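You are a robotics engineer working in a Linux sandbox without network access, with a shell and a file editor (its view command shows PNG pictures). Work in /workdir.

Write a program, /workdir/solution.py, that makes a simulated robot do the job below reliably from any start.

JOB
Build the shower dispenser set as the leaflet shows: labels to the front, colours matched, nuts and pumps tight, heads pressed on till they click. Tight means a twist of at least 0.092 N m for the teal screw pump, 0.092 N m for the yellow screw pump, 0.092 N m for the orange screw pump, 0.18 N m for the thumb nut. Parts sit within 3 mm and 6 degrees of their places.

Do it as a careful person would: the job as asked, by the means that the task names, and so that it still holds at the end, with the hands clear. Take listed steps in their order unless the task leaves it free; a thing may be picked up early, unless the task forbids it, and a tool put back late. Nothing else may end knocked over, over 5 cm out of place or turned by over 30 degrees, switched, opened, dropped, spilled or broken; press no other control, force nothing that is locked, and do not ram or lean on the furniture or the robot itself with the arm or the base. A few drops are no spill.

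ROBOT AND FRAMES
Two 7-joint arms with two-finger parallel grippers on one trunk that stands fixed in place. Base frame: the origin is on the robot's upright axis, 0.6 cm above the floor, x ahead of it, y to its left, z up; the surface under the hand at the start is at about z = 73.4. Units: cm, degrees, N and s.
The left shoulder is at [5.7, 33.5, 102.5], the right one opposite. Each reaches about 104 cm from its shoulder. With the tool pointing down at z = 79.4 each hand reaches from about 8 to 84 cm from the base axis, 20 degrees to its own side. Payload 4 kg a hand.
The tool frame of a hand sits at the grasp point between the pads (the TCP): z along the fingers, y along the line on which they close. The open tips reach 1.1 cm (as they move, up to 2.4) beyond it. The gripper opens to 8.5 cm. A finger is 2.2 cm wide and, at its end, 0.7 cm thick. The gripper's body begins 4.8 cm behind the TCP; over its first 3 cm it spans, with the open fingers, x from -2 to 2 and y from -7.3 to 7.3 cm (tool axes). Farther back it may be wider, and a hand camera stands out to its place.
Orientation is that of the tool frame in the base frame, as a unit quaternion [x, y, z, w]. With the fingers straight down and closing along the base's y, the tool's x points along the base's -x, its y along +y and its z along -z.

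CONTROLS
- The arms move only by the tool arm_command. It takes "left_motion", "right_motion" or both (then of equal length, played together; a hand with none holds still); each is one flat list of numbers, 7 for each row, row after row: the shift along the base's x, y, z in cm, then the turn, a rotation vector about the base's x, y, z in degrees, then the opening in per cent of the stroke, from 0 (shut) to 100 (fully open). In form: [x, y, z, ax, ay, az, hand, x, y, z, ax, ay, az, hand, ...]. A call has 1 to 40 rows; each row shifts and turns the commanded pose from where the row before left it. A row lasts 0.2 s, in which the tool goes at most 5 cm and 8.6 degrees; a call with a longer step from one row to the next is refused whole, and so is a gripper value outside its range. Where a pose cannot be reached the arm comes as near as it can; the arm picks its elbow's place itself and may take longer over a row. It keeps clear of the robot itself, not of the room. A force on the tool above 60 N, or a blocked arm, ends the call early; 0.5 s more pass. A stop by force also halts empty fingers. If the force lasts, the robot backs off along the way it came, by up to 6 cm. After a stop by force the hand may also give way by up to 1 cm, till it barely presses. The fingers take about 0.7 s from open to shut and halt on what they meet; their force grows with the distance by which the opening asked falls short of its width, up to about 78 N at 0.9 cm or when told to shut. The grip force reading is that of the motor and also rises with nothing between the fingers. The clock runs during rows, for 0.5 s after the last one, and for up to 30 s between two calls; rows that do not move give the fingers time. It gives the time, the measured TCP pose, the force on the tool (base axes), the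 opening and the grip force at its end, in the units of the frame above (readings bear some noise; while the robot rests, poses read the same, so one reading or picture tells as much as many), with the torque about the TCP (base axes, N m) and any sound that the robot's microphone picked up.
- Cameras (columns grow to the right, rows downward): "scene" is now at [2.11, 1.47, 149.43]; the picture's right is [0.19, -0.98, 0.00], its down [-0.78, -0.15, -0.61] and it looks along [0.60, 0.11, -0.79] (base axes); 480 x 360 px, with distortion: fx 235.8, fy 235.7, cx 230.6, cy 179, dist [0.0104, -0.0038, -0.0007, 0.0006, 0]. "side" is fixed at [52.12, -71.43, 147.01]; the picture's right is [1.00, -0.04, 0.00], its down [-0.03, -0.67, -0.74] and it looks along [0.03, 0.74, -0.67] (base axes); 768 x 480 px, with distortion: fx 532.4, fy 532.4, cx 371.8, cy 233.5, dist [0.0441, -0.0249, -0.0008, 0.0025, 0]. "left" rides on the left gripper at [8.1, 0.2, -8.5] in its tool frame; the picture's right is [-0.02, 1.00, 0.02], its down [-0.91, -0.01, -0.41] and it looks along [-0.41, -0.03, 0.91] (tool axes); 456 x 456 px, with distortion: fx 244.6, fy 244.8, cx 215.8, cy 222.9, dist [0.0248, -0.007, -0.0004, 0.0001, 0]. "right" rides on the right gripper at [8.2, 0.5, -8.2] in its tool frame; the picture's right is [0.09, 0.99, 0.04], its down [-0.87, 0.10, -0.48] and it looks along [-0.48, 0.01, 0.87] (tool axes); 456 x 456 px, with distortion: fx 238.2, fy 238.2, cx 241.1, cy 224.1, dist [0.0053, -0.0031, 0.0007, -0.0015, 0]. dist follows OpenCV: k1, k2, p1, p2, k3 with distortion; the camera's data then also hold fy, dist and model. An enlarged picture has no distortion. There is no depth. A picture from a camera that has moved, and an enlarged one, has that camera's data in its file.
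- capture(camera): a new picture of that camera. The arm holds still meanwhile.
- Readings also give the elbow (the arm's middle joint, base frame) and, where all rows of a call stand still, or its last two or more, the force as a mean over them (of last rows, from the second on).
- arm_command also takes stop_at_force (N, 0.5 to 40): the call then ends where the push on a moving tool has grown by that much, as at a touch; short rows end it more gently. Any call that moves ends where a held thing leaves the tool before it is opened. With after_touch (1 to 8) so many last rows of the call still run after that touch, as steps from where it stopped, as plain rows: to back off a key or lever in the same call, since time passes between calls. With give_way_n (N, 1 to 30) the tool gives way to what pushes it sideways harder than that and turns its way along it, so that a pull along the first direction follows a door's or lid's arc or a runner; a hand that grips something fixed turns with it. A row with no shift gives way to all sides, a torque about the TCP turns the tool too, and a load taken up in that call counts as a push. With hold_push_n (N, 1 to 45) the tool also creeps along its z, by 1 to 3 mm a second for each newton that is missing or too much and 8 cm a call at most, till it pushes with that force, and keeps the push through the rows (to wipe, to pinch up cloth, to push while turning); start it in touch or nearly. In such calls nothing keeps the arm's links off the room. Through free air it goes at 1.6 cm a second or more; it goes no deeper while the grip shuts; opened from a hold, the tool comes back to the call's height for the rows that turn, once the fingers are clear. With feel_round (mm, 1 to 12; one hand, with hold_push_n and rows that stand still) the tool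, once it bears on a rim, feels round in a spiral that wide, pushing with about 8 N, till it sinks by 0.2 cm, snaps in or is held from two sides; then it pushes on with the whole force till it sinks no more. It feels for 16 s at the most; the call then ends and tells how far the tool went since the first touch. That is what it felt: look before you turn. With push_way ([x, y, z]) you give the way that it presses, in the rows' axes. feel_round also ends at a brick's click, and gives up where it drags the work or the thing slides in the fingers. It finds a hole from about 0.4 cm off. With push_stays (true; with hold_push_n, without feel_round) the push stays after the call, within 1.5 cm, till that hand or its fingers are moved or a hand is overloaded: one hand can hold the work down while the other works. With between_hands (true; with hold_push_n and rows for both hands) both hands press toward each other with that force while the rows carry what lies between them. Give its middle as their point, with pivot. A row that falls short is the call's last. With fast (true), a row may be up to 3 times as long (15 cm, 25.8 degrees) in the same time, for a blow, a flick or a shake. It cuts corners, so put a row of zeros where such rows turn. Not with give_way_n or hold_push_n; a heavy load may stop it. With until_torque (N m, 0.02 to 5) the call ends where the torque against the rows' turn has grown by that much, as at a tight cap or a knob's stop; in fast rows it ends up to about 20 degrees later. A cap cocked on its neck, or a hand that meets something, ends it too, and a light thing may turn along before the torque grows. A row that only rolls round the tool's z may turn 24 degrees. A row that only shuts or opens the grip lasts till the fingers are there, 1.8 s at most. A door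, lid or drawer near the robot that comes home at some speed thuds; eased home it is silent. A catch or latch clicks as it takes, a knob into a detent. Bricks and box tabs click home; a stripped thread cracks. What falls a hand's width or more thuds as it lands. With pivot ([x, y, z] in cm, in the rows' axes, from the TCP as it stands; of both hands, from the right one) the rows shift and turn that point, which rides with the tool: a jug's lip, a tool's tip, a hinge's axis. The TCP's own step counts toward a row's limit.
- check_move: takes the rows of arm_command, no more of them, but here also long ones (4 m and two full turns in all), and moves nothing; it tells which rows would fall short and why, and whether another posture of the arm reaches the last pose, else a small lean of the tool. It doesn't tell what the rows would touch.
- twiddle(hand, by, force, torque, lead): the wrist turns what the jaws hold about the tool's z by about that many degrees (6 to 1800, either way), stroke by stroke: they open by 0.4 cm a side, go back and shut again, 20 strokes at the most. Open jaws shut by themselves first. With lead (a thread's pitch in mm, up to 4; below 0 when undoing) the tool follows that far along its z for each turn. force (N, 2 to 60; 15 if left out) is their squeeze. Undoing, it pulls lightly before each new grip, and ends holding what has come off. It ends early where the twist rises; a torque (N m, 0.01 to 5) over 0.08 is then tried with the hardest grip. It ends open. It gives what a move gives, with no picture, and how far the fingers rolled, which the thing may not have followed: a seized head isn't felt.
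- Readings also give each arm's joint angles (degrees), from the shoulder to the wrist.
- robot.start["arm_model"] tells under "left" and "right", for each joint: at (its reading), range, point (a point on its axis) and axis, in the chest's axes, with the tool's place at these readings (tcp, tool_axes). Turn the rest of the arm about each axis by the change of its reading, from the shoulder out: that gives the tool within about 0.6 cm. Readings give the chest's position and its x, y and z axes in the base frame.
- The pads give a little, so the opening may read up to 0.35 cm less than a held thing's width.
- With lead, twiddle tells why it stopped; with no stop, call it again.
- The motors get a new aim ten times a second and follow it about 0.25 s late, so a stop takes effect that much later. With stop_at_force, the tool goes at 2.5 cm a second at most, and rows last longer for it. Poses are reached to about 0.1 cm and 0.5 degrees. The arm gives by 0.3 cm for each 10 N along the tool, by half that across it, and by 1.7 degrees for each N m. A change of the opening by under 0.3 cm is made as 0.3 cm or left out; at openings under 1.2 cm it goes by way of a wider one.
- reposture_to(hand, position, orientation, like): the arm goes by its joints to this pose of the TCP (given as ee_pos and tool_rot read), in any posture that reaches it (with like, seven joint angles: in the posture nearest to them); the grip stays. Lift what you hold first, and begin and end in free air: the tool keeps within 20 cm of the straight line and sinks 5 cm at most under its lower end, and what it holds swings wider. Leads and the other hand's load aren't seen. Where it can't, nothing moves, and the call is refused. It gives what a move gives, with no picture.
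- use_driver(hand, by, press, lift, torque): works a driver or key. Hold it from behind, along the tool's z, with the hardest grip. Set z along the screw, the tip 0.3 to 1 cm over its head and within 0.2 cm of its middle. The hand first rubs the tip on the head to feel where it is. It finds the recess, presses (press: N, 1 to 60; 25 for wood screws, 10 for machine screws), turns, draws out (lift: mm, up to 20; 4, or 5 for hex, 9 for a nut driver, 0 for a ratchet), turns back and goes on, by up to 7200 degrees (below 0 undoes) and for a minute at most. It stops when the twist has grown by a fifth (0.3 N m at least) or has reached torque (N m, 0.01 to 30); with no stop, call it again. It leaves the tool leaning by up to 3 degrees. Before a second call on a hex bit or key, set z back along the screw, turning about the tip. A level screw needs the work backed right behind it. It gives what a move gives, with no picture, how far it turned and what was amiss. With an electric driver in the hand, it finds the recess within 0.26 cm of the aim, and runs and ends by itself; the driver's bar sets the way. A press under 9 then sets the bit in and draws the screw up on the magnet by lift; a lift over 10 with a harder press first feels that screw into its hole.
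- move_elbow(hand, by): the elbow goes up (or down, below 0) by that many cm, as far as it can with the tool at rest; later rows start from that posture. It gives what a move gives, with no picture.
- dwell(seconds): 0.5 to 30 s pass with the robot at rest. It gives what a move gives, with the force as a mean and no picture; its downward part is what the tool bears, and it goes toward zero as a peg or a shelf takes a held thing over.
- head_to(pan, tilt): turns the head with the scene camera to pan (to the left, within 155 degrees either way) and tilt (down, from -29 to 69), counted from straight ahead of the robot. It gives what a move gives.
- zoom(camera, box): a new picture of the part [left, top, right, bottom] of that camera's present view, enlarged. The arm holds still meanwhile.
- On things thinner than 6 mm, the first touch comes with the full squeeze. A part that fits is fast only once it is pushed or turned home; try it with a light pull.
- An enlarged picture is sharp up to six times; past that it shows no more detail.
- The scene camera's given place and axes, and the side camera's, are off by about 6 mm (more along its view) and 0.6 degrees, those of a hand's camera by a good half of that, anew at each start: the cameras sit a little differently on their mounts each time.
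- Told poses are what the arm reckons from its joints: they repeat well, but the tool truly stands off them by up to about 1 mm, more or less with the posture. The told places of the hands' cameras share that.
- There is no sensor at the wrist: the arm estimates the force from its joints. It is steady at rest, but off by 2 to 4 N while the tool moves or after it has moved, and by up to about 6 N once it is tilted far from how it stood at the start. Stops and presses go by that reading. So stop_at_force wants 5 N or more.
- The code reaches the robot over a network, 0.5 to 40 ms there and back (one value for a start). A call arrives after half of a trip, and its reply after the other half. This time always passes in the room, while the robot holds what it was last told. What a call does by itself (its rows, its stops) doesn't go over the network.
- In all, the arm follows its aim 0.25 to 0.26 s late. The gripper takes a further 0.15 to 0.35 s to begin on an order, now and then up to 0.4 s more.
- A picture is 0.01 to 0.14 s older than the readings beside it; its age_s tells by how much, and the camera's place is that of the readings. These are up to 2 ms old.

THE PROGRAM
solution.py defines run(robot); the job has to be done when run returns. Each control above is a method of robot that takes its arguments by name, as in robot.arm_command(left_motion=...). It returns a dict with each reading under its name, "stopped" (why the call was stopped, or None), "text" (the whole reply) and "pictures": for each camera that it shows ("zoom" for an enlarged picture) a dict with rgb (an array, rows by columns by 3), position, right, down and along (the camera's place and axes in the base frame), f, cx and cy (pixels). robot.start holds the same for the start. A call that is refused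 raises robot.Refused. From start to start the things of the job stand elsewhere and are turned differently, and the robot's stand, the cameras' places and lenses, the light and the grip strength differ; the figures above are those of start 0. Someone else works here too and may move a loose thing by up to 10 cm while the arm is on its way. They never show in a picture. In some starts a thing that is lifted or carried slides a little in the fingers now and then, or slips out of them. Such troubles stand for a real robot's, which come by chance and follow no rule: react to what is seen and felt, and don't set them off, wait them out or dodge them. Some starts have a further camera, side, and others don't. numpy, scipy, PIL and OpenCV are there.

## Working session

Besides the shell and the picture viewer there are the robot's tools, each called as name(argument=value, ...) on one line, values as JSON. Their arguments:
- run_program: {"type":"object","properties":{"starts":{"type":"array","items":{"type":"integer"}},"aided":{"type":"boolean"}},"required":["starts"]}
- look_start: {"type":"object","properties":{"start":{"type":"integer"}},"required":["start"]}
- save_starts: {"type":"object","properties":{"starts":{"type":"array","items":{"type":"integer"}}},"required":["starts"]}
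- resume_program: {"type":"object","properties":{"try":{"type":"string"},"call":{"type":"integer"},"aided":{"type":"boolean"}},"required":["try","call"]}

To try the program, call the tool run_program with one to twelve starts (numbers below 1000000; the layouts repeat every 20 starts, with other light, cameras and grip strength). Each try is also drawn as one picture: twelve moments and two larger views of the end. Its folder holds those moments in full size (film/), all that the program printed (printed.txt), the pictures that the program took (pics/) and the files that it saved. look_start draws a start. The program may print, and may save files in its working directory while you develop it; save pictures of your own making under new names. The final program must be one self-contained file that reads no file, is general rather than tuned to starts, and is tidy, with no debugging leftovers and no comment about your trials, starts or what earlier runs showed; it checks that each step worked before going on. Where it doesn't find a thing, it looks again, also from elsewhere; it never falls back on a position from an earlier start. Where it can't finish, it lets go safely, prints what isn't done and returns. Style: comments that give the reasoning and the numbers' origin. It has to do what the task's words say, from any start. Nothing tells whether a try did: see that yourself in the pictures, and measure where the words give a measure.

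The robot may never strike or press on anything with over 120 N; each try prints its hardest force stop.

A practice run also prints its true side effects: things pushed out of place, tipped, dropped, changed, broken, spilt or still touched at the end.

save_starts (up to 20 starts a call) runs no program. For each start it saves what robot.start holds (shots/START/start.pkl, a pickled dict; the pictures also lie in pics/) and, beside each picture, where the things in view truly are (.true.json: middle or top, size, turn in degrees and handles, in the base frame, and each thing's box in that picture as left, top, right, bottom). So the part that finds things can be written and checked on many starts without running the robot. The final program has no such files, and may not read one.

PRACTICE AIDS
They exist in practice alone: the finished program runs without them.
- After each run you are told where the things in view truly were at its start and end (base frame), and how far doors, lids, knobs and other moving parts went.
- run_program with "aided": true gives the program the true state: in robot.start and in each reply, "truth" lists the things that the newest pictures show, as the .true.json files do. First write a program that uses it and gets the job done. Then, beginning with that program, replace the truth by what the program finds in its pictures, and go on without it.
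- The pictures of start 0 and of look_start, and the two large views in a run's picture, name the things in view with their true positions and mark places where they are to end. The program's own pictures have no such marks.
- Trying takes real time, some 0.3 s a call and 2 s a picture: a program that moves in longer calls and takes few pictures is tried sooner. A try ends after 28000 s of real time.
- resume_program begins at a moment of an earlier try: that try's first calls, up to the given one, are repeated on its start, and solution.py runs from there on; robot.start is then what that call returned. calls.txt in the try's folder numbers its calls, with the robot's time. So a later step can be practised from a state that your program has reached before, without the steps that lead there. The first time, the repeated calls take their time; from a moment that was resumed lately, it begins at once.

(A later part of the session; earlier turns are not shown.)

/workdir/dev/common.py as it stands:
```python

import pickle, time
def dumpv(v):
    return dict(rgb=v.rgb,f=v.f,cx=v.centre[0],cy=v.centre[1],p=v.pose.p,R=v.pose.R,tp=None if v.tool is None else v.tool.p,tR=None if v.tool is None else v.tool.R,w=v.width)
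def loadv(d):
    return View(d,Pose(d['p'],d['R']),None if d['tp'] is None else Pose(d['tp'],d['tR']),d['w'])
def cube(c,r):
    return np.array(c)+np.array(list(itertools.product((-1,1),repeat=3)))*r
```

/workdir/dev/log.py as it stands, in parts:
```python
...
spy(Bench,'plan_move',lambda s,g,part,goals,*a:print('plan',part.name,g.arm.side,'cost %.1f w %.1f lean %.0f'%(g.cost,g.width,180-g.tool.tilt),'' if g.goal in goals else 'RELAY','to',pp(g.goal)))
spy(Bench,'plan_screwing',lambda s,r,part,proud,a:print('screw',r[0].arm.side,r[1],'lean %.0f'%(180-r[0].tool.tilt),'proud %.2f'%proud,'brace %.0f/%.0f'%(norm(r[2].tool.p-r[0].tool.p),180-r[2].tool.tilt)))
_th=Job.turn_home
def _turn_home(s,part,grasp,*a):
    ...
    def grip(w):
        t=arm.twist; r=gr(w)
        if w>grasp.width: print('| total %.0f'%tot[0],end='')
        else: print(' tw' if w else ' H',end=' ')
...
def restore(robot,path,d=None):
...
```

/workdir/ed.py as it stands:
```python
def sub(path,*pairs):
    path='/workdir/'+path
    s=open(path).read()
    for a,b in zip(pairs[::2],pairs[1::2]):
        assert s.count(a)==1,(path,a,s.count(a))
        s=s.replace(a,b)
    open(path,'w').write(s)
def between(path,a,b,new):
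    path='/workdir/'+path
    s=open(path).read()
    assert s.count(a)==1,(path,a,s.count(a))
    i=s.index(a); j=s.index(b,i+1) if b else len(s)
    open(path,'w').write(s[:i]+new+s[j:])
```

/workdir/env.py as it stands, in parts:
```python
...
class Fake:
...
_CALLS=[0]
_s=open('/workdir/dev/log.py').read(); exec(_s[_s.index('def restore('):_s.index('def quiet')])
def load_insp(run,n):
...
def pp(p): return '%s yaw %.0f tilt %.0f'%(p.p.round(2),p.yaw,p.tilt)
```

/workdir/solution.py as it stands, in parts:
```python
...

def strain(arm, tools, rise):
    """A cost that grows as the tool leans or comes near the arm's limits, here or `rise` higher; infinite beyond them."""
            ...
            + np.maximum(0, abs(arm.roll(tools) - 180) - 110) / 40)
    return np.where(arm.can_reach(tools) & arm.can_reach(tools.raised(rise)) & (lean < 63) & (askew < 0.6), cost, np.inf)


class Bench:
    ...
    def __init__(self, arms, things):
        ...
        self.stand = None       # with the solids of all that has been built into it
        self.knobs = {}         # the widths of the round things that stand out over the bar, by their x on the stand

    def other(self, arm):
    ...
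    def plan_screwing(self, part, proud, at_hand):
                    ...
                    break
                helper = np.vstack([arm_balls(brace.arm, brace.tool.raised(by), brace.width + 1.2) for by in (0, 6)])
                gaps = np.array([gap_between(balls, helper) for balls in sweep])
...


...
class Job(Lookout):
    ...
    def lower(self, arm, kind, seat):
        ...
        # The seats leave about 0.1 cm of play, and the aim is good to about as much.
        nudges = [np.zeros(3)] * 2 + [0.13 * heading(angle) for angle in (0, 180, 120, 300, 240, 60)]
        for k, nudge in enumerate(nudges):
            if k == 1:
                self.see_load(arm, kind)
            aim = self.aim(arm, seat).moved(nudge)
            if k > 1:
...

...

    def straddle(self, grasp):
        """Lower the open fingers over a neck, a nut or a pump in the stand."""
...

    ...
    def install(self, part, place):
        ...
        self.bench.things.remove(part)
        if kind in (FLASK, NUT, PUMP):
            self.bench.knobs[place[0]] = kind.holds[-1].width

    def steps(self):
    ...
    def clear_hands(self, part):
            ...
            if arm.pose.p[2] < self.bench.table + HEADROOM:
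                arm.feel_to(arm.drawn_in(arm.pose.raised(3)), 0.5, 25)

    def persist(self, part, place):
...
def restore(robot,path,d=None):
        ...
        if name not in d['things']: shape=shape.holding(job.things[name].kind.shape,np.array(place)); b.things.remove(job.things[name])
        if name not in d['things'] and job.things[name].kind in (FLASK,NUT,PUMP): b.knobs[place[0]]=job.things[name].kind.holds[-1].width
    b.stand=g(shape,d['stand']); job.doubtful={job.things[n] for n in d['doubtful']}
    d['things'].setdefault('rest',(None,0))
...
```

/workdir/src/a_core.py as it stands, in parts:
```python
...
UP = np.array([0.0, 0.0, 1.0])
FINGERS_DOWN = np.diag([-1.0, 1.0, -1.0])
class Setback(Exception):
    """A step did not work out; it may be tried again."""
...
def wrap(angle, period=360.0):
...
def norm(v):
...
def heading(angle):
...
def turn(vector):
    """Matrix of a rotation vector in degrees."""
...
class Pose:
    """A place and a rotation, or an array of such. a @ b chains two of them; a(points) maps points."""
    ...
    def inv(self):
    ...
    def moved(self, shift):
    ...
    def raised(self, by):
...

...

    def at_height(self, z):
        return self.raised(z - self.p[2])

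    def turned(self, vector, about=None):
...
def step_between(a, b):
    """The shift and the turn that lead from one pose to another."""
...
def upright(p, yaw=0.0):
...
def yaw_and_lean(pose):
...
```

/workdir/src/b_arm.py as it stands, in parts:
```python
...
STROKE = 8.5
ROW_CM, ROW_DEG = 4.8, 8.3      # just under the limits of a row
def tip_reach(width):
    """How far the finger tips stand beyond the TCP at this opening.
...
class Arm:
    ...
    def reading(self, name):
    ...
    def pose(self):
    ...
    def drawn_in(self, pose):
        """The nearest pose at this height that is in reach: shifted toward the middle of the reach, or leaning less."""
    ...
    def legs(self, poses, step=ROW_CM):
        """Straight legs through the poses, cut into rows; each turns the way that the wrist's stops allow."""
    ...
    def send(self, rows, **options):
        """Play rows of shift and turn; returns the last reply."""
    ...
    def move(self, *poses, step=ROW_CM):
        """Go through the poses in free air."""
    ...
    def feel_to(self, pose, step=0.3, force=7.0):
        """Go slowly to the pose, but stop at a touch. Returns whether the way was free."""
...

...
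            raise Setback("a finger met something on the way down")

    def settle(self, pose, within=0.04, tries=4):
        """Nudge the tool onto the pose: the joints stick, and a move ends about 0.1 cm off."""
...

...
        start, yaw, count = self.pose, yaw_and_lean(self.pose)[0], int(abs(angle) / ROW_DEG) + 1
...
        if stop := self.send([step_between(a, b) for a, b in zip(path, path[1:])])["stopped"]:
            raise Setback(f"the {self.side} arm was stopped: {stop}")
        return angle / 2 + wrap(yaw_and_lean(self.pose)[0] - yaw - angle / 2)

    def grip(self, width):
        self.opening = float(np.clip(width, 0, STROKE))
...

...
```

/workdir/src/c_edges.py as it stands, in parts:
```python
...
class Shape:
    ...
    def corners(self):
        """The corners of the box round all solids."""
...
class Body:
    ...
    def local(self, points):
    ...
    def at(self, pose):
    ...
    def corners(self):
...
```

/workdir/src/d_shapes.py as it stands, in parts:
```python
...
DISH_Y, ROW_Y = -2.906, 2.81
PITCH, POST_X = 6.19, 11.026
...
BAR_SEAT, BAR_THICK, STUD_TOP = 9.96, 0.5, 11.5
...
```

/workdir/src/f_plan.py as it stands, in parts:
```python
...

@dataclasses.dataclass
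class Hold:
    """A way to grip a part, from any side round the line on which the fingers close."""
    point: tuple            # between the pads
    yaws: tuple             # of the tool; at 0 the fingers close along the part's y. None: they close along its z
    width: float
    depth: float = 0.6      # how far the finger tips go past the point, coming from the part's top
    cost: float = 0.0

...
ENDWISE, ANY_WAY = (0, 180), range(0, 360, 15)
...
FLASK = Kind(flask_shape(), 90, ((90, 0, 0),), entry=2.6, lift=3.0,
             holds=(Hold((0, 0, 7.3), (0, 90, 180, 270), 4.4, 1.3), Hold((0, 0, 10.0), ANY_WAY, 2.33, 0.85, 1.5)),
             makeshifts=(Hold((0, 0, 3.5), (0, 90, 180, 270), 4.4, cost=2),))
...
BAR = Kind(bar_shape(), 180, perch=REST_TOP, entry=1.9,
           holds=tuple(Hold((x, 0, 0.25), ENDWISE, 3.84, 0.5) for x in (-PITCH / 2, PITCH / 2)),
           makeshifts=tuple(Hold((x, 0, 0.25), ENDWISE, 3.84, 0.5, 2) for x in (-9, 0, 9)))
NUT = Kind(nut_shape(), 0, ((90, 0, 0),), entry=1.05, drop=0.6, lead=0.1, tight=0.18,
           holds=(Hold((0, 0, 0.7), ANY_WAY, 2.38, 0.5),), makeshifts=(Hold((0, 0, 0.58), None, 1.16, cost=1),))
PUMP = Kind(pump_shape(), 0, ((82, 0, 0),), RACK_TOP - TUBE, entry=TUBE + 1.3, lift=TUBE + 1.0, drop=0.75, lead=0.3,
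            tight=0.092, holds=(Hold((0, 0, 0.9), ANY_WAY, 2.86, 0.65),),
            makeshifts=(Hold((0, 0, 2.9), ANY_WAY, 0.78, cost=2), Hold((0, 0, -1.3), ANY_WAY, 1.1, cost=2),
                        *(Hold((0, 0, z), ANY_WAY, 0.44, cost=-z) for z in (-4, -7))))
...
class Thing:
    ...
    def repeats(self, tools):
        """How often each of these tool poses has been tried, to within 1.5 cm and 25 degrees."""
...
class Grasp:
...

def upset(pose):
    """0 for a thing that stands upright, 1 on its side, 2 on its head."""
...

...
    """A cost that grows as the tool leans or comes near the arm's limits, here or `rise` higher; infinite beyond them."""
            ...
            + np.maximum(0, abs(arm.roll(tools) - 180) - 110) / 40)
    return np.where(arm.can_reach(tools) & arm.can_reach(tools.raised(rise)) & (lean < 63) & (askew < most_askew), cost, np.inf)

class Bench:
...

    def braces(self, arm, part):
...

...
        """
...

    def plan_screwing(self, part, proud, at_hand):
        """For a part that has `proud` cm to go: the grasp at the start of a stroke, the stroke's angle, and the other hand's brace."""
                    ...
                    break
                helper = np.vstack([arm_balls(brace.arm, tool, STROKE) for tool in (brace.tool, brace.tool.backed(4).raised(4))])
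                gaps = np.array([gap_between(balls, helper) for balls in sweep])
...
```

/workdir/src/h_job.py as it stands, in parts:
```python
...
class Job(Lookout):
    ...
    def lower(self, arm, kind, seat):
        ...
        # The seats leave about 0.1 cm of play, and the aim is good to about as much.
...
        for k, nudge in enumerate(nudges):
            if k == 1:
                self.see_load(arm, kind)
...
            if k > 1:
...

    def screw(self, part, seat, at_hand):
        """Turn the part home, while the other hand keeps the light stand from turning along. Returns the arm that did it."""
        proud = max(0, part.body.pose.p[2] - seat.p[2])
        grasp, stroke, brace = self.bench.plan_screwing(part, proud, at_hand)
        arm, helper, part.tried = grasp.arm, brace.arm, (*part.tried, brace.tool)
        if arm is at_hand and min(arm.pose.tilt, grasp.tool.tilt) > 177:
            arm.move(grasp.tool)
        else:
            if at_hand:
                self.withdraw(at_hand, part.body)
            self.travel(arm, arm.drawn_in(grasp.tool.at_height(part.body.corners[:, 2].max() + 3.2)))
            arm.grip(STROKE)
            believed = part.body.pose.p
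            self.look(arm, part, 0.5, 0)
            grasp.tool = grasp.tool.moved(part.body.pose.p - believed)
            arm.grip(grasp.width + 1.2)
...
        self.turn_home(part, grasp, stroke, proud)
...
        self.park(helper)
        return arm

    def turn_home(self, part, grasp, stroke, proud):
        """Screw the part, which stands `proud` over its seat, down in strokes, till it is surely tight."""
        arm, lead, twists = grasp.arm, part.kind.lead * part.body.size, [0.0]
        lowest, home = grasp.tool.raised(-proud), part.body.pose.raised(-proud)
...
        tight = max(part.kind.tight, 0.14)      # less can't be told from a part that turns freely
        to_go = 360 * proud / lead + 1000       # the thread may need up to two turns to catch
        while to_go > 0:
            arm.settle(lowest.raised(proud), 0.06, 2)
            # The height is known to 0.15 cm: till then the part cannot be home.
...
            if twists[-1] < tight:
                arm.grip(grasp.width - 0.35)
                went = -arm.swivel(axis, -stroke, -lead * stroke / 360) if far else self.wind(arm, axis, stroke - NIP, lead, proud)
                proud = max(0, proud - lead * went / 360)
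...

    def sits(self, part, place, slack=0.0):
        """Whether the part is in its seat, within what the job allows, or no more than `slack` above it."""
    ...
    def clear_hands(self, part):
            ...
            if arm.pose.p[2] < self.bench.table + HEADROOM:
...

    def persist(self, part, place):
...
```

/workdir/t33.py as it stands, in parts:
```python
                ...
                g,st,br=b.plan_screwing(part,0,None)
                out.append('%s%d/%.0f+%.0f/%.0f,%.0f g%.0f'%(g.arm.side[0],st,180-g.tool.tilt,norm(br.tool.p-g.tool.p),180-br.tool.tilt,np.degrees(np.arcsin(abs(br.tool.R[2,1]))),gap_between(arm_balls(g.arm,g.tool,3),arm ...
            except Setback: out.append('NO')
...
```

```bash
cd /workdir && python - <<'E'
from ed import *
between('src/b_arm.py','    def swivel(','    def grip(','''    def swivel(self, point, angle, rise=0.0):
        """Turn about the upright line through a point of the tool frame, rising meanwhile. Returns the angle turned."""
        start, yaw, count = self.pose, yaw_and_lean(self.pose)[0], int(abs(angle) / ROW_DEG) + 1
        path = [start.turned(t * angle * UP, start(point)).raised(t * rise) for t in np.linspace(0, 1, count + 1)]
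        if stop := self.send([step_between(a, b) for a, b in zip(path, path[1:])])["stopped"]:
            raise Setback(f"the {self.side} arm was stopped: {stop}")
        return angle / 2 + wrap(yaw_and_lean(self.pose)[0] - yaw - angle / 2)

''')
between('src/f_plan.py','    def braces(','    def plan_screwing(','''    def braces(self, arm, part):
        """Ways for the arm to keep the stand from turning with the part: one pad of the open hand against the bar's edge.

        It does not grip, so it can lean both along the bar and across it, out of the other arm's way.
        """
        stand = self.stand
        for x in (-POST_X, -PITCH / 2, PITCH / 2, POST_X):
            lever = x - stand.local(part.body.pose.p)[0]
            # In this frame, on the bar's middle line, the bar would move along y.
            frame = Pose(stand((x, ROW_Y, BAR_SEAT + BAR_THICK / 2)), stand.pose.R @ turn(180 * (lever > 0) * UP))
            # A pad that leans out by much would lift the bar like a wedge.
            for along, over, yaw in itertools.product(range(-60, 61, 15), (-24, -12, 0, 15, 30, 45), ENDWISE * bool(abs(lever) > 9)):
                R, out = turn((over, 0, 0)) @ turn((0, along, 0)) @ turn(yaw * UP) @ FINGERS_DOWN, turn((over, 0, 0))[:, 1]
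                edges = np.array([(0, 1.92, -0.25), (0, 1.92, 0.25), (0, 1.2, 1.41)])       # the bar's two, and a nut's
                pad = stand.size * (edges[1] + ((edges - edges[1]) @ out).max() * out) + 0.2 * out
                tool = frame @ Pose(pad - STROKE / 2 * out - (tip_reach(STROKE) - 0.9) * R[:, 2], R)
                cost = strain(arm, tool, 4, 0.75) - 6 * abs(out[2]) + 6 * part.repeats(tool)
                if np.isfinite(cost) and self.clearance([tool.backed(by) for by in (0, 1.5, 3, 4.5)], STROKE).min() > 0.05:
                    yield Grasp(arm, tool, STROKE, cost / 4 + 10 / abs(lever))

''')
sub('src/f_plan.py','def strain(arm, tools, rise):','def strain(arm, tools, rise, most_askew=0.6):','(askew < 0.6)','(askew < most_askew)',
'''        self.knobs = {}         # the widths of the round things that stand out over the bar, by their x on the stand
''','',
'arm_balls(brace.arm, brace.tool.raised(by), brace.width + 1.2) for by in (0, 6)])','arm_balls(brace.arm, tool, STROKE) for tool in (brace.tool, brace.tool.backed(4).raised(4))])')
sub('src/a_core.py','''    def at_height(self, z):''','''    def backed(self, by):
        return self.moved(-by * self.R[:, 2])

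    def at_height(self, z):''')
between('src/h_job.py','    def straddle(','    def sits(','''    def screw(self, part, seat, at_hand):
        """Turn the part home, while the other hand keeps the light stand from turning along. Returns the arm that did it."""
        proud = max(0, part.body.pose.p[2] - seat.p[2])
        grasp, stroke, brace = self.bench.plan_screwing(part, proud, at_hand)
        arm, helper, part.tried = grasp.arm, brace.arm, (*part.tried, brace.tool)
        if arm is at_hand and min(arm.pose.tilt, grasp.tool.tilt) > 177:
            arm.move(grasp.tool)
        else:
            if at_hand:
                self.withdraw(at_hand, part.body)
            self.travel(arm, arm.drawn_in(grasp.tool.at_height(part.body.corners[:, 2].max() + 3.2)))
            arm.grip(STROKE)
            believed = part.body.pose.p
            self.look(arm, part, 0.5, 0)
            grasp.tool = grasp.tool.moved(part.body.pose.p - believed)
            arm.grip(grasp.width + 1.2)
            arm.slip_to(grasp.tool)
        helper.grip(STROKE)
        self.cruise(helper, brace.tool.backed(4))
        helper.settle(brace.tool.backed(4), 0.06)
        helper.slip_to(brace.tool)
        self.turn_home(part, grasp, stroke, proud)
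        helper.feel_to(brace.tool.backed(4), 0.5, 15)
        self.park(helper)
        return arm

    def turn_home(self, part, grasp, stroke, proud):
        """Screw the part, which stands `proud` over its seat, down in strokes, till it is surely tight."""
        arm, lead, twists = grasp.arm, part.kind.lead * part.body.size, [0.0]
        lowest, home = grasp.tool.raised(-proud), part.body.pose.raised(-proud)
        axis = grasp.tool.inv()(part.body(part.kind.holds[0].point))
        tight = max(part.kind.tight, 0.14)      # less can't be told from a part that turns freely
        to_go = 360 * proud / lead + 1000       # the thread may need up to two turns to catch
        while to_go > 0:
            arm.settle(lowest.raised(proud), 0.06, 2)
            # The height is known to 0.15 cm: till then the part cannot be home.
            went, far = 0.0, proud > lead * stroke / 360 + 0.15
            if twists[-1] < tight:
                arm.grip(grasp.width - 0.35)
                went = -arm.swivel(axis, -stroke, -lead * stroke / 360) if far else self.wind(arm, axis, stroke - NIP, lead, proud)
                proud = max(0, proud - lead * went / 360)
                part.body, part.fast = part.body.at(home.raised(proud)), True
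            if far or (proud and went > stroke - 2 * NIP):
                arm.grip(grasp.width + 0.8)
            else:
                twists.append(self.nip_up(arm, axis, grasp.width))
            # One measurement is good to 0.07 N m: it has to be three times that over the mark, or come twice.
            if twists[-1] > tight + 0.2 or min(twists[-2:]) > tight:
                return
            arm.swivel(axis, went)
            to_go -= went + NIP
        raise Setback("it does not get tight")

    def wind(self, arm, axis, angle, lead, proud):
        """Turn in short steps till the twist rises, following the thread down by `proud` at most. Returns the angle turned.

        Between slipping pads the part would roll sideways and take the stand along. A stop by torque
        is no help: it turns the hand back a little, and so undoes the part.
        """
        went, twists = 0.0, [arm.twist] * 2
        while went < angle - 4 and twists[-1] < np.median(twists[-6:-1]) + 0.2:
            step = min(16, angle - went)
            went -= arm.swivel(axis, -step, -lead * step / 360 * (lead * went / 360 < proud))
            twists.append(arm.twist)
        return went

    def nip_up(self, arm, axis, width):
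        """With the hardest grip turn on in small steps, let go and turn back. Returns the highest twist that the part took."""
        def twist_after(angle):
            arm.swivel(axis, angle)
            return arm.twist

        arm.grip(0)
        wound = [twist_after(-2)]
        while len(wound) < NIP / 2 and wound[-1] < 0.5:       # far more is not needed, and might strip the thread
            wound.append(twist_after(-2))
        held = abs(arm.width - width) < 0.35
        arm.grip(width + 0.8)
        if not held:
            raise Setback("it has slid out from between the pads")
        # Each move puts the reading off by another 0.06 N m, so the highest of seven is 0.08 too high. The open hand gives the zero.
        return max(wound) - 0.08 - np.mean([twist_after(len(wound) / 2) for _ in range(4)])

''')
sub('src/h_job.py','''        if kind in (FLASK, NUT, PUMP):
            self.bench.knobs[place[0]] = kind.holds[-1].width
''','',
'''        nudges = [np.zeros(3)] * 2 + [0.13 * heading(angle) for angle in (0, 180, 120, 300, 240, 60)]
''','''        nudges = [Pose()] * 2 + [Pose(0.13 * heading(angle)) for angle in (0, 180, 120, 300, 240, 60)]
        if kind is BAR:     # with one end on its stud, the other may miss by twice that
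            nudges += [upright((0, 0, 0), yaw) for yaw in (0.5, -0.5, 1, -1)]
''','aim = self.aim(arm, seat).moved(nudge)','aim = self.aim(arm, seat @ nudge)',
'''                arm.feel_to(arm.drawn_in(arm.pose.raised(3)), 0.5, 25)
''','''                ways_out = [arm.drawn_in(arm.pose.raised(3)), arm.pose.backed(3)]
                arm.feel_to(max(ways_out, key=lambda end: self.bench.clearance(next(arm.legs([end], 0.7))[1:], arm.width).min()), 0.5, 25)
''')
sub('src/b_arm.py','''    def settle(self''','''    def slip_to(self, pose):
        """Slip the open fingers past something. The force reading drifts as the arm moves, so a first stop may be false."""
        if not (self.feel_to(pose) or self.feel_to(pose)):
            raise Setback("a finger met something on the way down")

    def settle(self''')
sub('t33.py',"    if kind in(FLASK,NUT,PUMP): b.knobs[place[0]]=kind.holds[-1].width\n    ","",
"'%s%d/%.0f+%.0f/%.0f g%.0f'%(","'%s%d/%.0f+%.0f/%.0f,%.0f g%.0f'%(","180-br.tool.tilt,","180-br.tool.tilt,np.degrees(np.arcsin(abs(br.tool.R[2,1]))),")
sub('dev/log.py',"        if name not in d['things'] and job.things[name].kind in (FLASK,NUT,PUMP): b.knobs[place[0]]=job.things[name].kind.holds[-1].width\n","")
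E
(python t33.py 0,1,2,3,4,5,6,7,8,9,20,21,22,23,24,25 > /tmp/a.txt 2>&1 &  python t33.py 10,11,12,13,14,15,16,17,18,19 > /tmp/b.txt 2>&1; wait); cat /tmp/a.txt /tmp/b.txt
```

```text
0 [64. 10.] 15 r260/0+22/30,30 g6 l120/4+22/21,15 g5 r260/0+18/47,45 g9 l250/0+11/30,0 g2 l260/0+18/47,45 g9 3s
1 [49.  5.] 8 r260/0+24/30,30 g8 l260/0+24/30,0 g7 r260/0+19/33,30 g6 l260/0+12/45,0 g5 l260/0+19/30,0 g8 3s
2 [55.  2.] 82 r260/0+22/0,0 g9 l260/0+22/0,0 g9 r260/0+18/30,0 g10 l260/0+12/60,0 g8 l260/0+18/30,0 g13 3s
3 [58. -5.] -64 l260/0+22/0,0 g8 r260/0+22/0,0 g7 l260/0+18/15,0 g9 l260/0+12/61,12 g7 r260/0+18/30,0 g8 3s
4 [61. 13.] 163 l80/4+24/47,45 g7 l260/0+23/24,24 g9 l220/0+19/30,30 g3 l260/0+13/47,15 g2 l260/0+18/24,24 g6 3s
5 [59.  7.] 123 r260/0+22/0,0 g7 l260/0+22/0,0 g8 r260/0+17/30,0 g8 l260/0+11/61,12 g6 l260/0+17/30,0 g13 3s
6 [48.  9.] -91 l260/0+23/0,0 g10 r260/0+23/0,0 g10 l260/0+18/15,0 g12 l260/0+12/60,0 g8 r260/0+18/15,0 g10 3s
7 [66. 22.] -71 l260/0+21/28,24 g15 r60/23+22/0,0 g12 l260/0+17/38,24 g13 l130/0+11/38,24 g7 r40/23+17/0,0 g8 3s
8 [50. 13.] 16 r260/0+22/30,30 g7 l260/0+22/30,0 g7 r260/0+18/47,45 g8 l220/0+11/30,0 g4 l260/0+17/30,0 g7 3s
9 [57. -5.] -93 l260/0+24/0,0 g11 r260/0+24/0,0 g11 l260/0+19/15,0 g12 r260/0+12/45,0 g5 r260/0+19/15,0 g10 3s
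20 [56.  8.] -18 l260/0+21/24,24 g9 l260/0+22/47,45 g9 l80/0+17/24,24 g6 r260/0+12/33,15 g1 l210/0+17/47,45 g5 3s
21 [44. -8.] -18 l260/0+23/19,12 g7 r260/0+24/15,0 g5 l260/0+18/28,24 g8 r210/0+12/30,0 g5 r260/0+19/30,0 g7 3s
22 [44. -8.] 152 r260/0+22/15,0 g7 l260/0+22/19,12 g9 r260/0+18/30,0 g6 r200/0+12/30,0 g5 l260/0+17/32,12 g6 3s
23 [44. 25.] 147 r260/0+22/12,12 g8 l260/0+22/0,0 g7 r260/0+17/28,24 g7 l230/0+12/30,30 g3 l260/0+18/32,12 g12 3s
24 [56.  8.] 10 r260/0+24/30,30 g6 l250/0+24/21,15 g6 r260/0+19/45,45 g9 l260/0+12/45,0 g5 l260/0+19/45,0 g9 3s
25 [68. 25.] -166 l100/12+22/33,30 g5 r70/12+22/45,45 g10 l260/0+17/61,12 g4 l260/0+11/61,12 g4 r70/23+18/45,45 g10 2s
10 [45. -1.] -15 l260/0+22/19,12 g7 r260/0+22/30,0 g10 l260/0+17/38,24 g8 l230/0+12/33,15 g4 r260/0+17/30,0 g6 3s
11 [51. 13.] -93 l260/0+22/0,0 g9 r260/0+22/0,0 g9 l260/0+18/30,0 g13 l260/0+12/60,0 g8 r260/0+18/30,0 g10 4s
12 [62.  8.] -93 l260/0+22/0,0 g9 r260/0+22/0,0 g9 l260/0+17/30,0 g13 l140/0+11/30,0 g7 r260/0+17/30,0 g10 3s
13 [50.  5.] -101 l260/0+24/0,0 g11 r260/0+24/0,0 g11 l260/0+19/15,0 g12 l260/0+12/45,0 g8 r260/0+19/15,0 g11 3s
14 [47.  5.] -99 l260/0+24/0,0 g11 r260/0+24/0,0 g11 l260/0+19/15,0 g12 l260/0+12/45,0 g8 r260/0+19/15,0 g11 3s
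15 [52. 21.] -70 l260/0+22/15,0 g16 r260/0+22/0,0 g9 l260/0+18/30,0 g13 l130/0+12/30,0 g8 l260/0+18/47,45 g2 3s
16 [54.  0.] 7 r260/0+22/30,30 g8 l260/0+22/30,0 g5 r260/0+18/33,30 g7 l220/0+11/30,0 g4 l260/0+17/30,0 g5 3s
17 [62.  4.] 179 l110/17+24/33,30 g5 r260/0+24/45,45 g8 l260/0+19/33,30 g10 l210/0+13/33,30 g4 r260/0+19/45,45 g8 3s
18 [61. 23.] -7 l140/23+24/38,24 g4 l260/0+24/52,30 g6 r50/23+19/33,30 g7 l260/0+13/41,30 g6 l260/0+19/41,30 g4 3s
19 [59. 14.] 87 r260/0+23/0,0 g11 l260/0+23/0,0 g11 r260/0+18/15,0 g11 l260/0+12/45,0 g8 l260/0+18/15,0 g12 4s
```

```bash
cd /workdir && python - <<'E'
from ed import *
sub('src/f_plan.py','''def upset(pose):''','''@dataclasses.dataclass
class Brace:
    arm: Arm
    way: list               # tool poses: clear of the stand, beside the bar, against it
    cost: float


def upset(pose):''',
'''* out) + 0.2 * out''','''* out) + 0.12 * out''',
'''                cost = strain(arm, tool, 4, 0.75) - 6 * abs(out[2]) + 6 * part.repeats(tool)
                if np.isfinite(cost) and self.clearance([tool.backed(by) for by in (0, 1.5, 3, 4.5)], STROKE).min() > 0.05:
                    yield Grasp(arm, tool, STROKE, cost / 4 + 10 / abs(lever))
''','''                cost = strain(arm, tool, 4, 0.75) - 6 * abs(out[2]) + 6 * part.repeats(tool)
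                beside = tool.moved(0.7 * frame.R @ out)
                if np.isfinite(cost) and self.clearance([tool, *map(beside.backed, range(5))], STROKE).min() > 0:
                    yield Brace(arm, [beside.backed(4), beside, tool], cost / 4 + 10 / abs(lever))
''','(brace.tool, brace.tool.backed(4).raised(4))','(brace.way[-1], brace.way[0].raised(4))')
sub('src/h_job.py','(*part.tried, brace.tool)','(*part.tried, brace.way[-1])',
'''        helper.grip(STROKE)
        self.cruise(helper, brace.tool.backed(4))
        helper.settle(brace.tool.backed(4), 0.06)
        helper.slip_to(brace.tool)
        self.turn_home(part, grasp, stroke, proud)
        helper.feel_to(brace.tool.backed(4), 0.5, 15)
''','''        clear, beside, against = brace.way
        helper.grip(STROKE)
        self.cruise(helper, clear)
        helper.slip_to(beside)
        helper.settle(against, 0.06)
        self.turn_home(part, grasp, stroke, proud)
        helper.move(beside, clear, step=1)
''')
sub('dev/log.py',"'brace %.0f/%.0f'%(norm(r[2].tool.p-r[0].tool.p),180-r[2].tool.tilt)","'brace %.0f/%.0f,%.0f'%(norm(r[2].way[2].p-r[0].tool.p),180-r[2].way[2].tilt,np.degrees(np.arcsin((r[2].way[1].p-r[2].way[2].p)[2]/0.7)))",
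"        if w>grasp.width: print('| total %.0f'%tot[0],end='')","        if w>grasp.width: print('| total %.0f e%.2f'%(tot[0],norm((arm.pose(ax)-p0)[:2])),end='')",
"tot=[0]\n","tot=[0]; p0=part.body(part.kind.holds[0].point); ax=grasp.tool.inv()(p0)\n")
E
./mk x1; python t33.py 0,18
```

```text
Traceback (most recent call last):
  File "/workdir/t33.py", line 20, in <module>
    out.append('%s%d/%.0f+%.0f/%.0f,%.0f g%.0f'%(g.arm.side[0],st,180-g.tool.tilt,norm(br.tool.p-g.tool.p),180-br.tool.tilt,np.degrees(np.arcsin(abs(br.tool.R[2,1]))),gap_between(arm_balls(g.arm,g.tool,3),arm_balls(br.arm,br.tool.raised(6),3))))
                                                                                       ^^^^^^^
AttributeError: 'Brace' object has no attribute 'tool'
```

run_program(starts=[140,156,137,178,164,167])

```text
start 140: the program ran to its end; ended at 1803 s after 1120 calls; force stops 0; side effects: none; picture: runs/032_start140/film.png
truly, at the start (base frame, cm): dispenser stand middle [64.5, 10.3, 79.0], turned 15.0 degrees; shampoo refill flask middle [71.7, 35.6, 78.7], turned 25.0 degrees; conditioner refill flask middle [49.4, 31.1, 78.7], turned -68.0 degrees; shower gel refill flask middle [56.5, 26.4, 78.7], turned -134.0 degrees; lock bar middle [74.1, 23.7, 75.1], turned 166.0 degrees; drip dish middle [53.9, 47.9, 74.1], turned 100.0 degrees; bamboo drip grid middle [54.7, -27.8, 74.1], turned 147.0 degrees; thumb nut middle [51.7, -6.7, 74.0], turned -121.0 degrees; thumb nut middle [62.8, -5.6, 74.0], turned -135.0 degrees; teal screw pump middle [76.0, -8.2, 80.4], turned 136.0 degrees; yellow screw pump middle [75.7, -14.2, 80.4], turned -93.0 degrees; orange screw pump middle [76.3, -2.2, 80.4], turned -114.0 degrees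; teal pump head middle [50.1, 0.4, 74.3], turned -147.0 degrees; yellow pump head middle [66.5, 1.9, 74.3], turned -61.0 degrees; orange pump head middle [65.1, -16.3, 74.3], turned 86.0 degrees
truly, at the end (base frame, cm): dispenser stand middle [65.0, 9.4, 79.0], turned 6.0 degrees; shampoo refill flask middle [58.7, 11.4, 79.6], turned 6.0 degrees; conditioner refill flask middle [64.8, 12.1, 79.6], turned 6.0 degrees; shower gel refill flask middle [70.7, 12.8, 79.6], turned 6.0 degrees; lock bar middle [64.8, 12.1, 83.3], turned -174.0 degrees; drip dish middle [65.3, 6.5, 75.0], turned 6.0 degrees; bamboo drip grid middle [65.3, 6.6, 75.4], turned -174.0 degrees; thumb nut middle [75.4, 13.3, 84.1], turned -29.0 degrees; thumb nut middle [54.1, 10.9, 84.1], turned -141.0 degrees; teal screw pump middle [58.7, 11.4, 81.1], turned -104.0 degrees; yellow screw pump middle [64.8, 12.1, 81.1], turned 8.0 degrees; orange screw pump middle [70.7, 12.8, 81.1], turned 17.0 degrees; teal pump head middle [58.8, 10.3, 86.8], turned 6.0 degrees; yellow pump head middle [64.9, 11.1, 86.9], turned 6.0 degrees; orange pump head middle [70.8, 11.7, 86.8], turned 7.0 degrees
DONE ['teal pump: it is no longer where it was'] 2555s

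start 156: the program ran to its end; ended at 1453 s after 878 calls; force stops 0; side effects: none; picture: runs/032_start156/film.png
truly, at the start (base frame, cm): dispenser stand middle [53.6, 0.0, 80.3], turned 7.0 degrees; shampoo refill flask middle [62.3, 30.8, 80.0], turned 97.0 degrees; conditioner refill flask middle [36.4, 35.3, 80.0], turned 105.0 degrees; shower gel refill flask middle [49.8, 43.0, 80.0], turned 32.0 degrees; lock bar middle [51.0, 28.3, 76.2], turned -116.0 degrees; drip dish middle [39.5, 20.0, 75.3], turned -87.0 degrees; bamboo drip grid middle [36.4, -21.0, 75.3], turned 87.0 degrees; thumb nut middle [42.8, -25.4, 75.2], turned -100.0 degrees; thumb nut middle [49.9, -32.9, 75.2], turned -147.0 degrees; teal screw pump middle [61.0, -21.7, 81.8], turned 52.0 degrees; yellow screw pump middle [63.9, -16.3, 81.8], turned 134.0 degrees; orange screw pump middle [66.9, -11.0, 81.8], turned -84.0 degrees; teal pump head middle [42.2, -15.5, 75.6], turned 25.0 degrees; yellow pump head middle [52.3, -15.9, 75.6], turned -84.0 degrees; orange pump head middle [55.2, -28.6, 75.6], turned -22.0 degrees; lock bar rest middle [50.7, 28.4, 75.3], turned -123.0 degrees
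truly, at the end (base frame, cm): dispenser stand middle [53.1, -0.5, 80.3], turned 1.0 degrees; shampoo refill flask middle [46.9, 2.2, 80.9], turned 0.0 degrees; conditioner refill flask middle [53.0, 2.3, 80.9], turned 0.0 degrees; shower gel refill flask middle [59.2, 2.3, 80.9], turned 0.0 degrees; lock bar middle [53.1, 2.3, 84.7], turned 1.0 degrees; drip dish middle [53.1, -3.4, 76.3], turned 0.0 degrees; bamboo drip grid middle [53.0, -3.4, 76.7], turned -180.0 degrees; thumb nut middle [63.9, 2.4, 85.5], turned 16.0 degrees; thumb nut middle [42.2, 2.2, 85.5], turned -4.0 degrees; teal screw pump middle [46.9, 2.2, 82.4], turned -163.0 degrees; yellow screw pump middle [53.0, 2.3, 82.4], turned -22.0 degrees; orange screw pump middle [59.2, 2.3, 82.4], turned -60.0 degrees; teal pump head middle [47.0, 1.1, 88.3], turned 1.0 degrees; yellow pump head middle [53.1, 1.2, 88.4], turned 1.0 degrees; orange pump head middle [59.2, 1.2, 88.3], turned 1.0 degrees; lock bar rest middle [50.7, 28.4, 75.3], turned -123.0 degrees
DONE [] 2011s

start 137: the program ran to its end; ended at 1737 s after 1056 calls; force stops 0; side effects: none; picture: runs/032_start137/film.png
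truly, at the start (base frame, cm): dispenser stand middle [61.5, 3.5, 80.9], turned 179.0 degrees; shampoo refill flask middle [40.4, 30.2, 80.6], turned -17.0 degrees; conditioner refill flask middle [64.5, 26.7, 80.6], turned -116.0 degrees; shower gel refill flask middle [40.9, 40.7, 80.6], turned -147.0 degrees; lock bar middle [51.4, 43.6, 76.4], turned -74.0 degrees; drip dish middle [43.2, -4.2, 75.5], turned 98.0 degrees; bamboo drip grid middle [43.1, 19.3, 75.5], turned 158.0 degrees; thumb nut middle [47.9, -20.9, 75.4], turned -98.0 degrees; thumb nut middle [40.4, -24.3, 75.4], turned -65.0 degrees; teal screw pump middle [68.7, -24.3, 82.5], turned -38.0 degrees; yellow screw pump middle [70.7, -11.3, 82.5], turned 38.0 degrees; orange screw pump middle [69.7, -17.8, 82.5], turned 129.0 degrees; teal pump head middle [56.7, -13.6, 75.8], turned -82.0 degrees; yellow pump head middle [56.6, -28.6, 75.8], turned 78.0 degrees; orange pump head middle [57.8, -21.1, 75.8], turned -28.0 degrees; pump rack middle [69.7, -17.8, 80.0], turned -99.0 degrees
truly, at the end (base frame, cm): dispenser stand middle [61.7, 2.9, 80.9], turned 168.0 degrees; shampoo refill flask middle [67.6, -1.4, 81.6], turned 168.0 degrees; conditioner refill flask middle [61.0, -0.1, 81.6], turned 168.0 degrees; shower gel refill flask middle [54.6, 1.3, 81.6], turned 168.0 degrees; lock bar middle [61.1, -0.1, 85.6], turned 168.0 degrees; drip dish middle [62.3, 6.0, 76.5], turned 168.0 degrees; bamboo drip grid middle [62.3, 5.9, 76.9], turned 168.0 degrees; thumb nut middle [49.5, 2.3, 86.5], turned -45.0 degrees; thumb nut middle [72.6, -2.4, 86.5], turned -77.0 degrees; teal screw pump middle [67.6, -1.4, 83.2], turned 59.0 degrees; yellow screw pump middle [61.0, -0.1, 83.2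], turned 76.0 degrees; orange screw pump middle [54.6, 1.3, 83.2], turned -74.0 degrees; teal pump head middle [67.8, -0.2, 89.6], turned 168.0 degrees; yellow pump head middle [61.2, 1.1, 89.5], turned 169.0 degrees; orange pump head middle [54.9, 2.4, 89.6], turned 168.0 degrees; lock bar rest middle [51.6, 43.2, 75.5], turned -96.0 degrees
DONE [] 2422s

start 178: the program ran to its end; ended at 1139 s after 734 calls; force stops 0; side effects: none; picture: runs/032_start178/film.png
truly, at the start (base frame, cm): dispenser stand middle [60.8, 22.6, 79.9], turned -7.0 degrees; shampoo refill flask middle [59.4, 35.2, 79.6], turned 50.0 degrees; conditioner refill flask middle [72.4, 36.6, 79.6], turned -10.0 degrees; shower gel refill flask middle [38.0, 28.6, 79.6], turned 89.0 degrees; lock bar middle [47.1, 46.0, 75.6], turned 79.0 degrees; drip dish middle [42.2, 13.7, 74.6], turned 90.0 degrees; bamboo drip grid middle [66.5, 8.1, 74.6], turned -156.0 degrees; thumb nut middle [47.2, -2.9, 74.5], turned 56.0 degrees; thumb nut middle [41.3, -11.9, 74.5], turned -112.0 degrees; teal screw pump middle [69.9, -8.1, 81.5], turned -46.0 degrees; yellow screw pump middle [70.7, -21.1, 81.5], turned -87.0 degrees; orange screw pump middle [70.3, -14.6, 81.5], turned 17.0 degrees; teal pump head middle [48.5, -20.9, 74.9], turned -78.0 degrees; yellow pump head middle [60.8, -16.3, 74.9], turned 110.0 degrees; orange pump head middle [56.8, -3.4, 74.9], turned 157.0 degrees; lock bar rest middle [47.0, 45.7, 74.6], turned -107.0 degrees
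truly, at the end (base frame, cm): dispenser stand middle [60.2, 22.7, 79.9], turned -10.0 degrees; shampoo refill flask middle [54.4, 26.7, 80.6], turned -11.0 degrees; conditioner refill flask middle [60.7, 25.7, 80.6], turned -10.0 degrees; shower gel refill flask middle [67.1, 24.5, 80.6], turned -9.0 degrees; lock bar middle [60.7, 25.7, 84.6], turned -10.0 degrees; drip dish middle [59.7, 19.6, 75.6], turned 170.0 degrees; bamboo drip grid middle [59.7, 19.7, 76.0], turned 171.0 degrees; thumb nut middle [49.3, 27.6, 85.5], turned 54.0 degrees; thumb nut middle [72.1, 23.6, 85.5], turned -119.0 degrees; teal screw pump middle [54.4, 26.7, 82.2], turned 171.0 degrees; yellow screw pump middle [70.7, -21.1, 81.5], turned -87.0 degrees; orange screw pump middle [70.3, -14.6, 81.5], turned 17.0 degrees; teal pump head middle [48.5, -20.9, 74.9], turned -78.0 degrees; yellow pump head middle [60.8, -16.3, 74.9], turned 110.0 degrees; orange pump head middle [56.8, -3.4, 74.9], turned 157.0 degrees; lock bar rest middle [47.0, 45.7, 74.6], turned -107.0 degrees
FAILED Setback('the teal pump could not be fitted') ['teal pump: reposture_to was refused: it found no way there; nothing moved']

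start 164: the program ran to its end; ended at 1424 s after 859 calls; force stops 0; side effects: none; picture: runs/032_start164/film.png
truly, at the start (base frame, cm): dispenser stand middle [61.1, 13.1, 80.5], turned 163.0 degrees; shampoo refill flask middle [64.9, 52.9, 80.1], turned 68.0 degrees; conditioner refill flask middle [36.8, 36.2, 80.1], turned 17.0 degrees; shower gel refill flask middle [65.6, 33.9, 80.1], turned -56.0 degrees; lock bar middle [46.6, 44.5, 76.0], turned -76.0 degrees; drip dish middle [38.6, 19.3, 75.1], turned -93.0 degrees; bamboo drip grid middle [38.1, -0.6, 75.1], turned 84.0 degrees; thumb nut middle [43.1, -11.9, 75.0], turned -165.0 degrees; thumb nut middle [43.5, -22.1, 75.0], turned -60.0 degrees; teal screw pump middle [69.9, -17.2, 82.1], turned 172.0 degrees; yellow screw pump middle [70.9, -23.7, 82.1], turned 152.0 degrees; orange screw pump middle [69.0, -10.7, 82.1], turned -89.0 degrees; teal pump head middle [61.7, -25.1, 75.4], turned -134.0 degrees; yellow pump head middle [58.0, -7.5, 75.4], turned -114.0 degrees; orange pump head middle [61.0, -15.6, 75.4], turned -69.0 degrees; lock bar rest middle [46.4, 44.1, 75.0], turned -90.0 degrees
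truly, at the end (base frame, cm): dispenser stand middle [61.1, 13.1, 80.5], turned 163.0 degrees; shampoo refill flask middle [66.5, 8.3, 81.2], turned 162.0 degrees; conditioner refill flask middle [60.3, 10.2, 81.2], turned 162.0 degrees; shower gel refill flask middle [54.0, 12.2, 81.2], turned 162.0 degrees; lock bar middle [60.3, 10.2, 85.2], turned -17.0 degrees; drip dish middle [62.1, 16.1, 76.1], turned -17.0 degrees; bamboo drip grid middle [62.0, 16.0, 76.6], turned 163.0 degrees; thumb nut middle [49.1, 13.7, 86.1], turned -59.0 degrees; thumb nut middle [71.4, 6.7, 86.1], turned -18.0 degrees; teal screw pump middle [66.5, 8.3, 82.8], turned -93.0 degrees; yellow screw pump middle [60.3, 10.2, 82.8], turned -82.0 degrees; orange screw pump middle [54.0, 12.2, 82.8], turned 136.0 degrees; teal pump head middle [66.9, 9.4, 89.1], turned 162.0 degrees; yellow pump head middle [60.6, 11.3, 89.1], turned 162.0 degrees; orange pump head middle [54.3, 13.3, 89.1], turned 163.0 degrees; lock bar rest middle [46.5, 44.1, 75.1], turned -89.0 degrees
DONE [] 1977s

start 167: the program ran to its end; ended at 1853 s after 1246 calls; force stops 0; side effects: none; picture: runs/032_start167/film.png
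truly, at the start (base frame, cm): dispenser stand middle [65.5, 22.4, 79.3], turned -71.0 degrees; shampoo refill flask middle [68.6, 39.5, 79.0], turned 138.0 degrees; conditioner refill flask middle [43.7, -3.3, 79.0], turned -154.0 degrees; shower gel refill flask middle [68.8, 5.6, 79.0], turned -91.0 degrees; lock bar middle [39.7, 28.3, 75.4], turned 71.0 degrees; drip dish middle [58.5, -7.9, 74.4], turned 90.0 degrees; bamboo drip grid middle [49.0, 29.3, 74.4], turned -95.0 degrees; thumb nut middle [58.1, -38.7, 74.3], turned -44.0 degrees; thumb nut middle [43.5, -40.2, 74.3], turned -112.0 degrees; teal screw pump middle [72.4, -25.7, 80.8], turned -103.0 degrees; yellow screw pump middle [73.1, -19.8, 80.8], turned 52.0 degrees; orange screw pump middle [73.8, -13.8, 80.8], turned 10.0 degrees; teal pump head middle [60.3, -21.6, 74.6], turned -40.0 degrees; yellow pump head middle [38.7, -24.8, 74.6], turned 139.0 degrees; orange pump head middle [50.4, -21.9, 74.6], turned -71.0 degrees; lock bar rest middle [39.3, 28.2, 74.5], turned -92.0 degrees
truly, at the end (base frame, cm): dispenser stand middle [66.3, 23.1, 79.3], turned -76.0 degrees; shampoo refill flask middle [67.5, 29.6, 79.9], turned -76.0 degrees; conditioner refill flask middle [68.9, 23.8, 79.9], turned -76.0 degrees; shower gel refill flask middle [70.3, 17.9, 79.9], turned -77.0 degrees; lock bar middle [68.9, 23.7, 83.6], turned 104.0 degrees; drip dish middle [63.5, 22.5, 75.3], turned 104.0 degrees; bamboo drip grid middle [63.4, 22.5, 75.7], turned -77.0 degrees; thumb nut middle [66.4, 34.1, 84.4], turned 38.0 degrees; thumb nut middle [71.4, 13.4, 84.4], turned -25.0 degrees; teal screw pump middle [67.5, 29.6, 81.4], turned 67.0 degrees; yellow screw pump middle [68.9, 23.8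, 81.4], turned -107.0 degrees; orange screw pump middle [70.3, 17.9, 81.4], turned -180.0 degrees; teal pump head middle [66.4, 29.3, 87.1], turned -77.0 degrees; yellow pump head middle [67.9, 23.5, 87.1], turned -76.0 degrees; orange pump head middle [69.3, 17.7, 87.1], turned -77.0 degrees
DONE [] 2686s
```

```bash
cd /workdir; sed -n '/saved second_thumb/,$p' runs/032_start178/log.txt | grep -v "fit[0-9]* \(see\|<gen\)" | sed 's/File "[^"]*",//g; s/  */ /g; s/\^//g; s/~//g' | cut -c1-420 | head -30; python - <<'E'
from env import *
job=restore(Fake(),'runs/032_start178/state_sb1.pkl')
for a in job.arms: print(pp(a.pose),yaw_and_lean(a.pose),a.reading('joint angles'),a.reading('elbow'))
print(job.link.robot.start['arm_model']['left']['range'])
E
```

```text
== saved second_thumb_nut call 563 t 909.0
plan teal pump left cost 3.5 w 3.0 lean 22 to [54.36 26.61 84.96] yaw 21 tilt 0
 fit081 look q=0.80 d [-0.29 0.05 0. 0. 0. 0. ] at [69.93 -8.09 84.27] yaw 0.0 size 1.047 0.2s
 fit082 look q=0.82 d [0.02 0. 0. 0. 0. 0. ] at [69.95 -8.09 84.27] yaw 0.0 size 1.047 0.1s
 route [(69, -7, 22), (53, 26, 25)]
 #587 t=946 arm_command {'stop_at_force': 6} l [53.88, 26.83, 88.74] F [-0.7, 2.6, 0.9] M [-0.25, -0.09, -0.15] w 3.0 94.6 stopped in row 17 (left hand): force
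 lower True [ 0.06 -0.03 0.27 -0.03 0.26 -0.1 ] [-0.7 2.6 0.9]
screw right 80 lean 23 proud 1.06 brace 19/52,45
 fit088 look q=0.73 d [-0.06 -0. 0. 0. 0. 0. ] at [54.25 26.66 86.02] yaw 21.4 size 1.047 0.2s
 tw 80:14 | total 80 e0.03 tw 80:8 | total 160 e0.03 tw 80:16 | total 240 e0.02 tw 80:-7 | total 321 e0.03 tw 80:32 | total 401 e0.17 tw 80:16 | total 481 e0.05 tw 80:14 | total 561 e0.05 tw 80:-1 | total 641 e0.01 tw 80:6 | total 721 e0.03 tw 80:10 | total 801 e0.02 tw 80:5 | total 881 e0.08 tw 80:32 | total 961 e0.06 tw 80:12 | total 1041 e0.09 tw -7 -15 -3 2 | total 1105 e0.02 tw 16 H -1 -8 -9 4 -4 -2 -1 | total 1
 tw 6 -1 -1 -8 | total 1199 e0.04 tw -5 11 56 H 75 | total 1247 e0.04 NIP 0.73
SETBACK line 263, in unwind self.link.call("reposture_to", hand=self.side, position=plain.p.tolist(),  orientation=Rotation.from_matrix(plain.R).as_quat().tolist(), like=[10, 20, 0, 80, 0, 80, 0])  line 2362, in _logged r=_call(self,name,**a); _CALLS[0]+=1 line 163, in call raise Setback(f"{name} was refused: {refusal}")
== saved sb1 call 711 t 1124.8
teal pump: reposture_to was refused: it found no way there; nothing moved
teal pump: reposture_to was refused: it found no way there; nothing moved
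teal pump: reposture_to was refused: it found no way there; nothing moved
teal pump: reposture_to was refused: it found no way there; nothing moved
teal pump: reposture_to was refused: it found no way there; nothing moved
teal pump: reposture_to was refused: it found no way there; nothing moved
teal pump: reposture_to was refused: it found no way there; nothing moved
teal pump: reposture_to was refused: it found no way there; nothing moved
Traceback (most recent call last):
<run_path>.Setback: the teal pump could not be fitted

FAILED Setback('the teal pump could not be fitted') ['teal pump: reposture_to was refused: it found no way there; nothing moved']
[ 70.5   27.08 110.99] yaw 14 tilt 128 (np.float64(-175.79084567164506), array([-44.868, -26.227,   0.   ])) [-46.2  53.2 -75.4  67.4  11.2  56.4  -9.7] [ 28.31  57.82 128.18]
[53.95 26.27 87.69] yaw 53 tilt 157 (np.float64(-126.86989764584402), array([ 18.374, -14.039,   0.   ])) [48.9 55.2 -4.2 54.3  3.6 47.6  0.6] [ 29.09  -7.31 126.6 ]
[[-175.0, 175.0], [-126.0, 126.0], [-175.0, 175.0], [2.0, 145.0], [-175.0, 175.0], [-117.0, 117.0], [-175.0, 175.0]]
```

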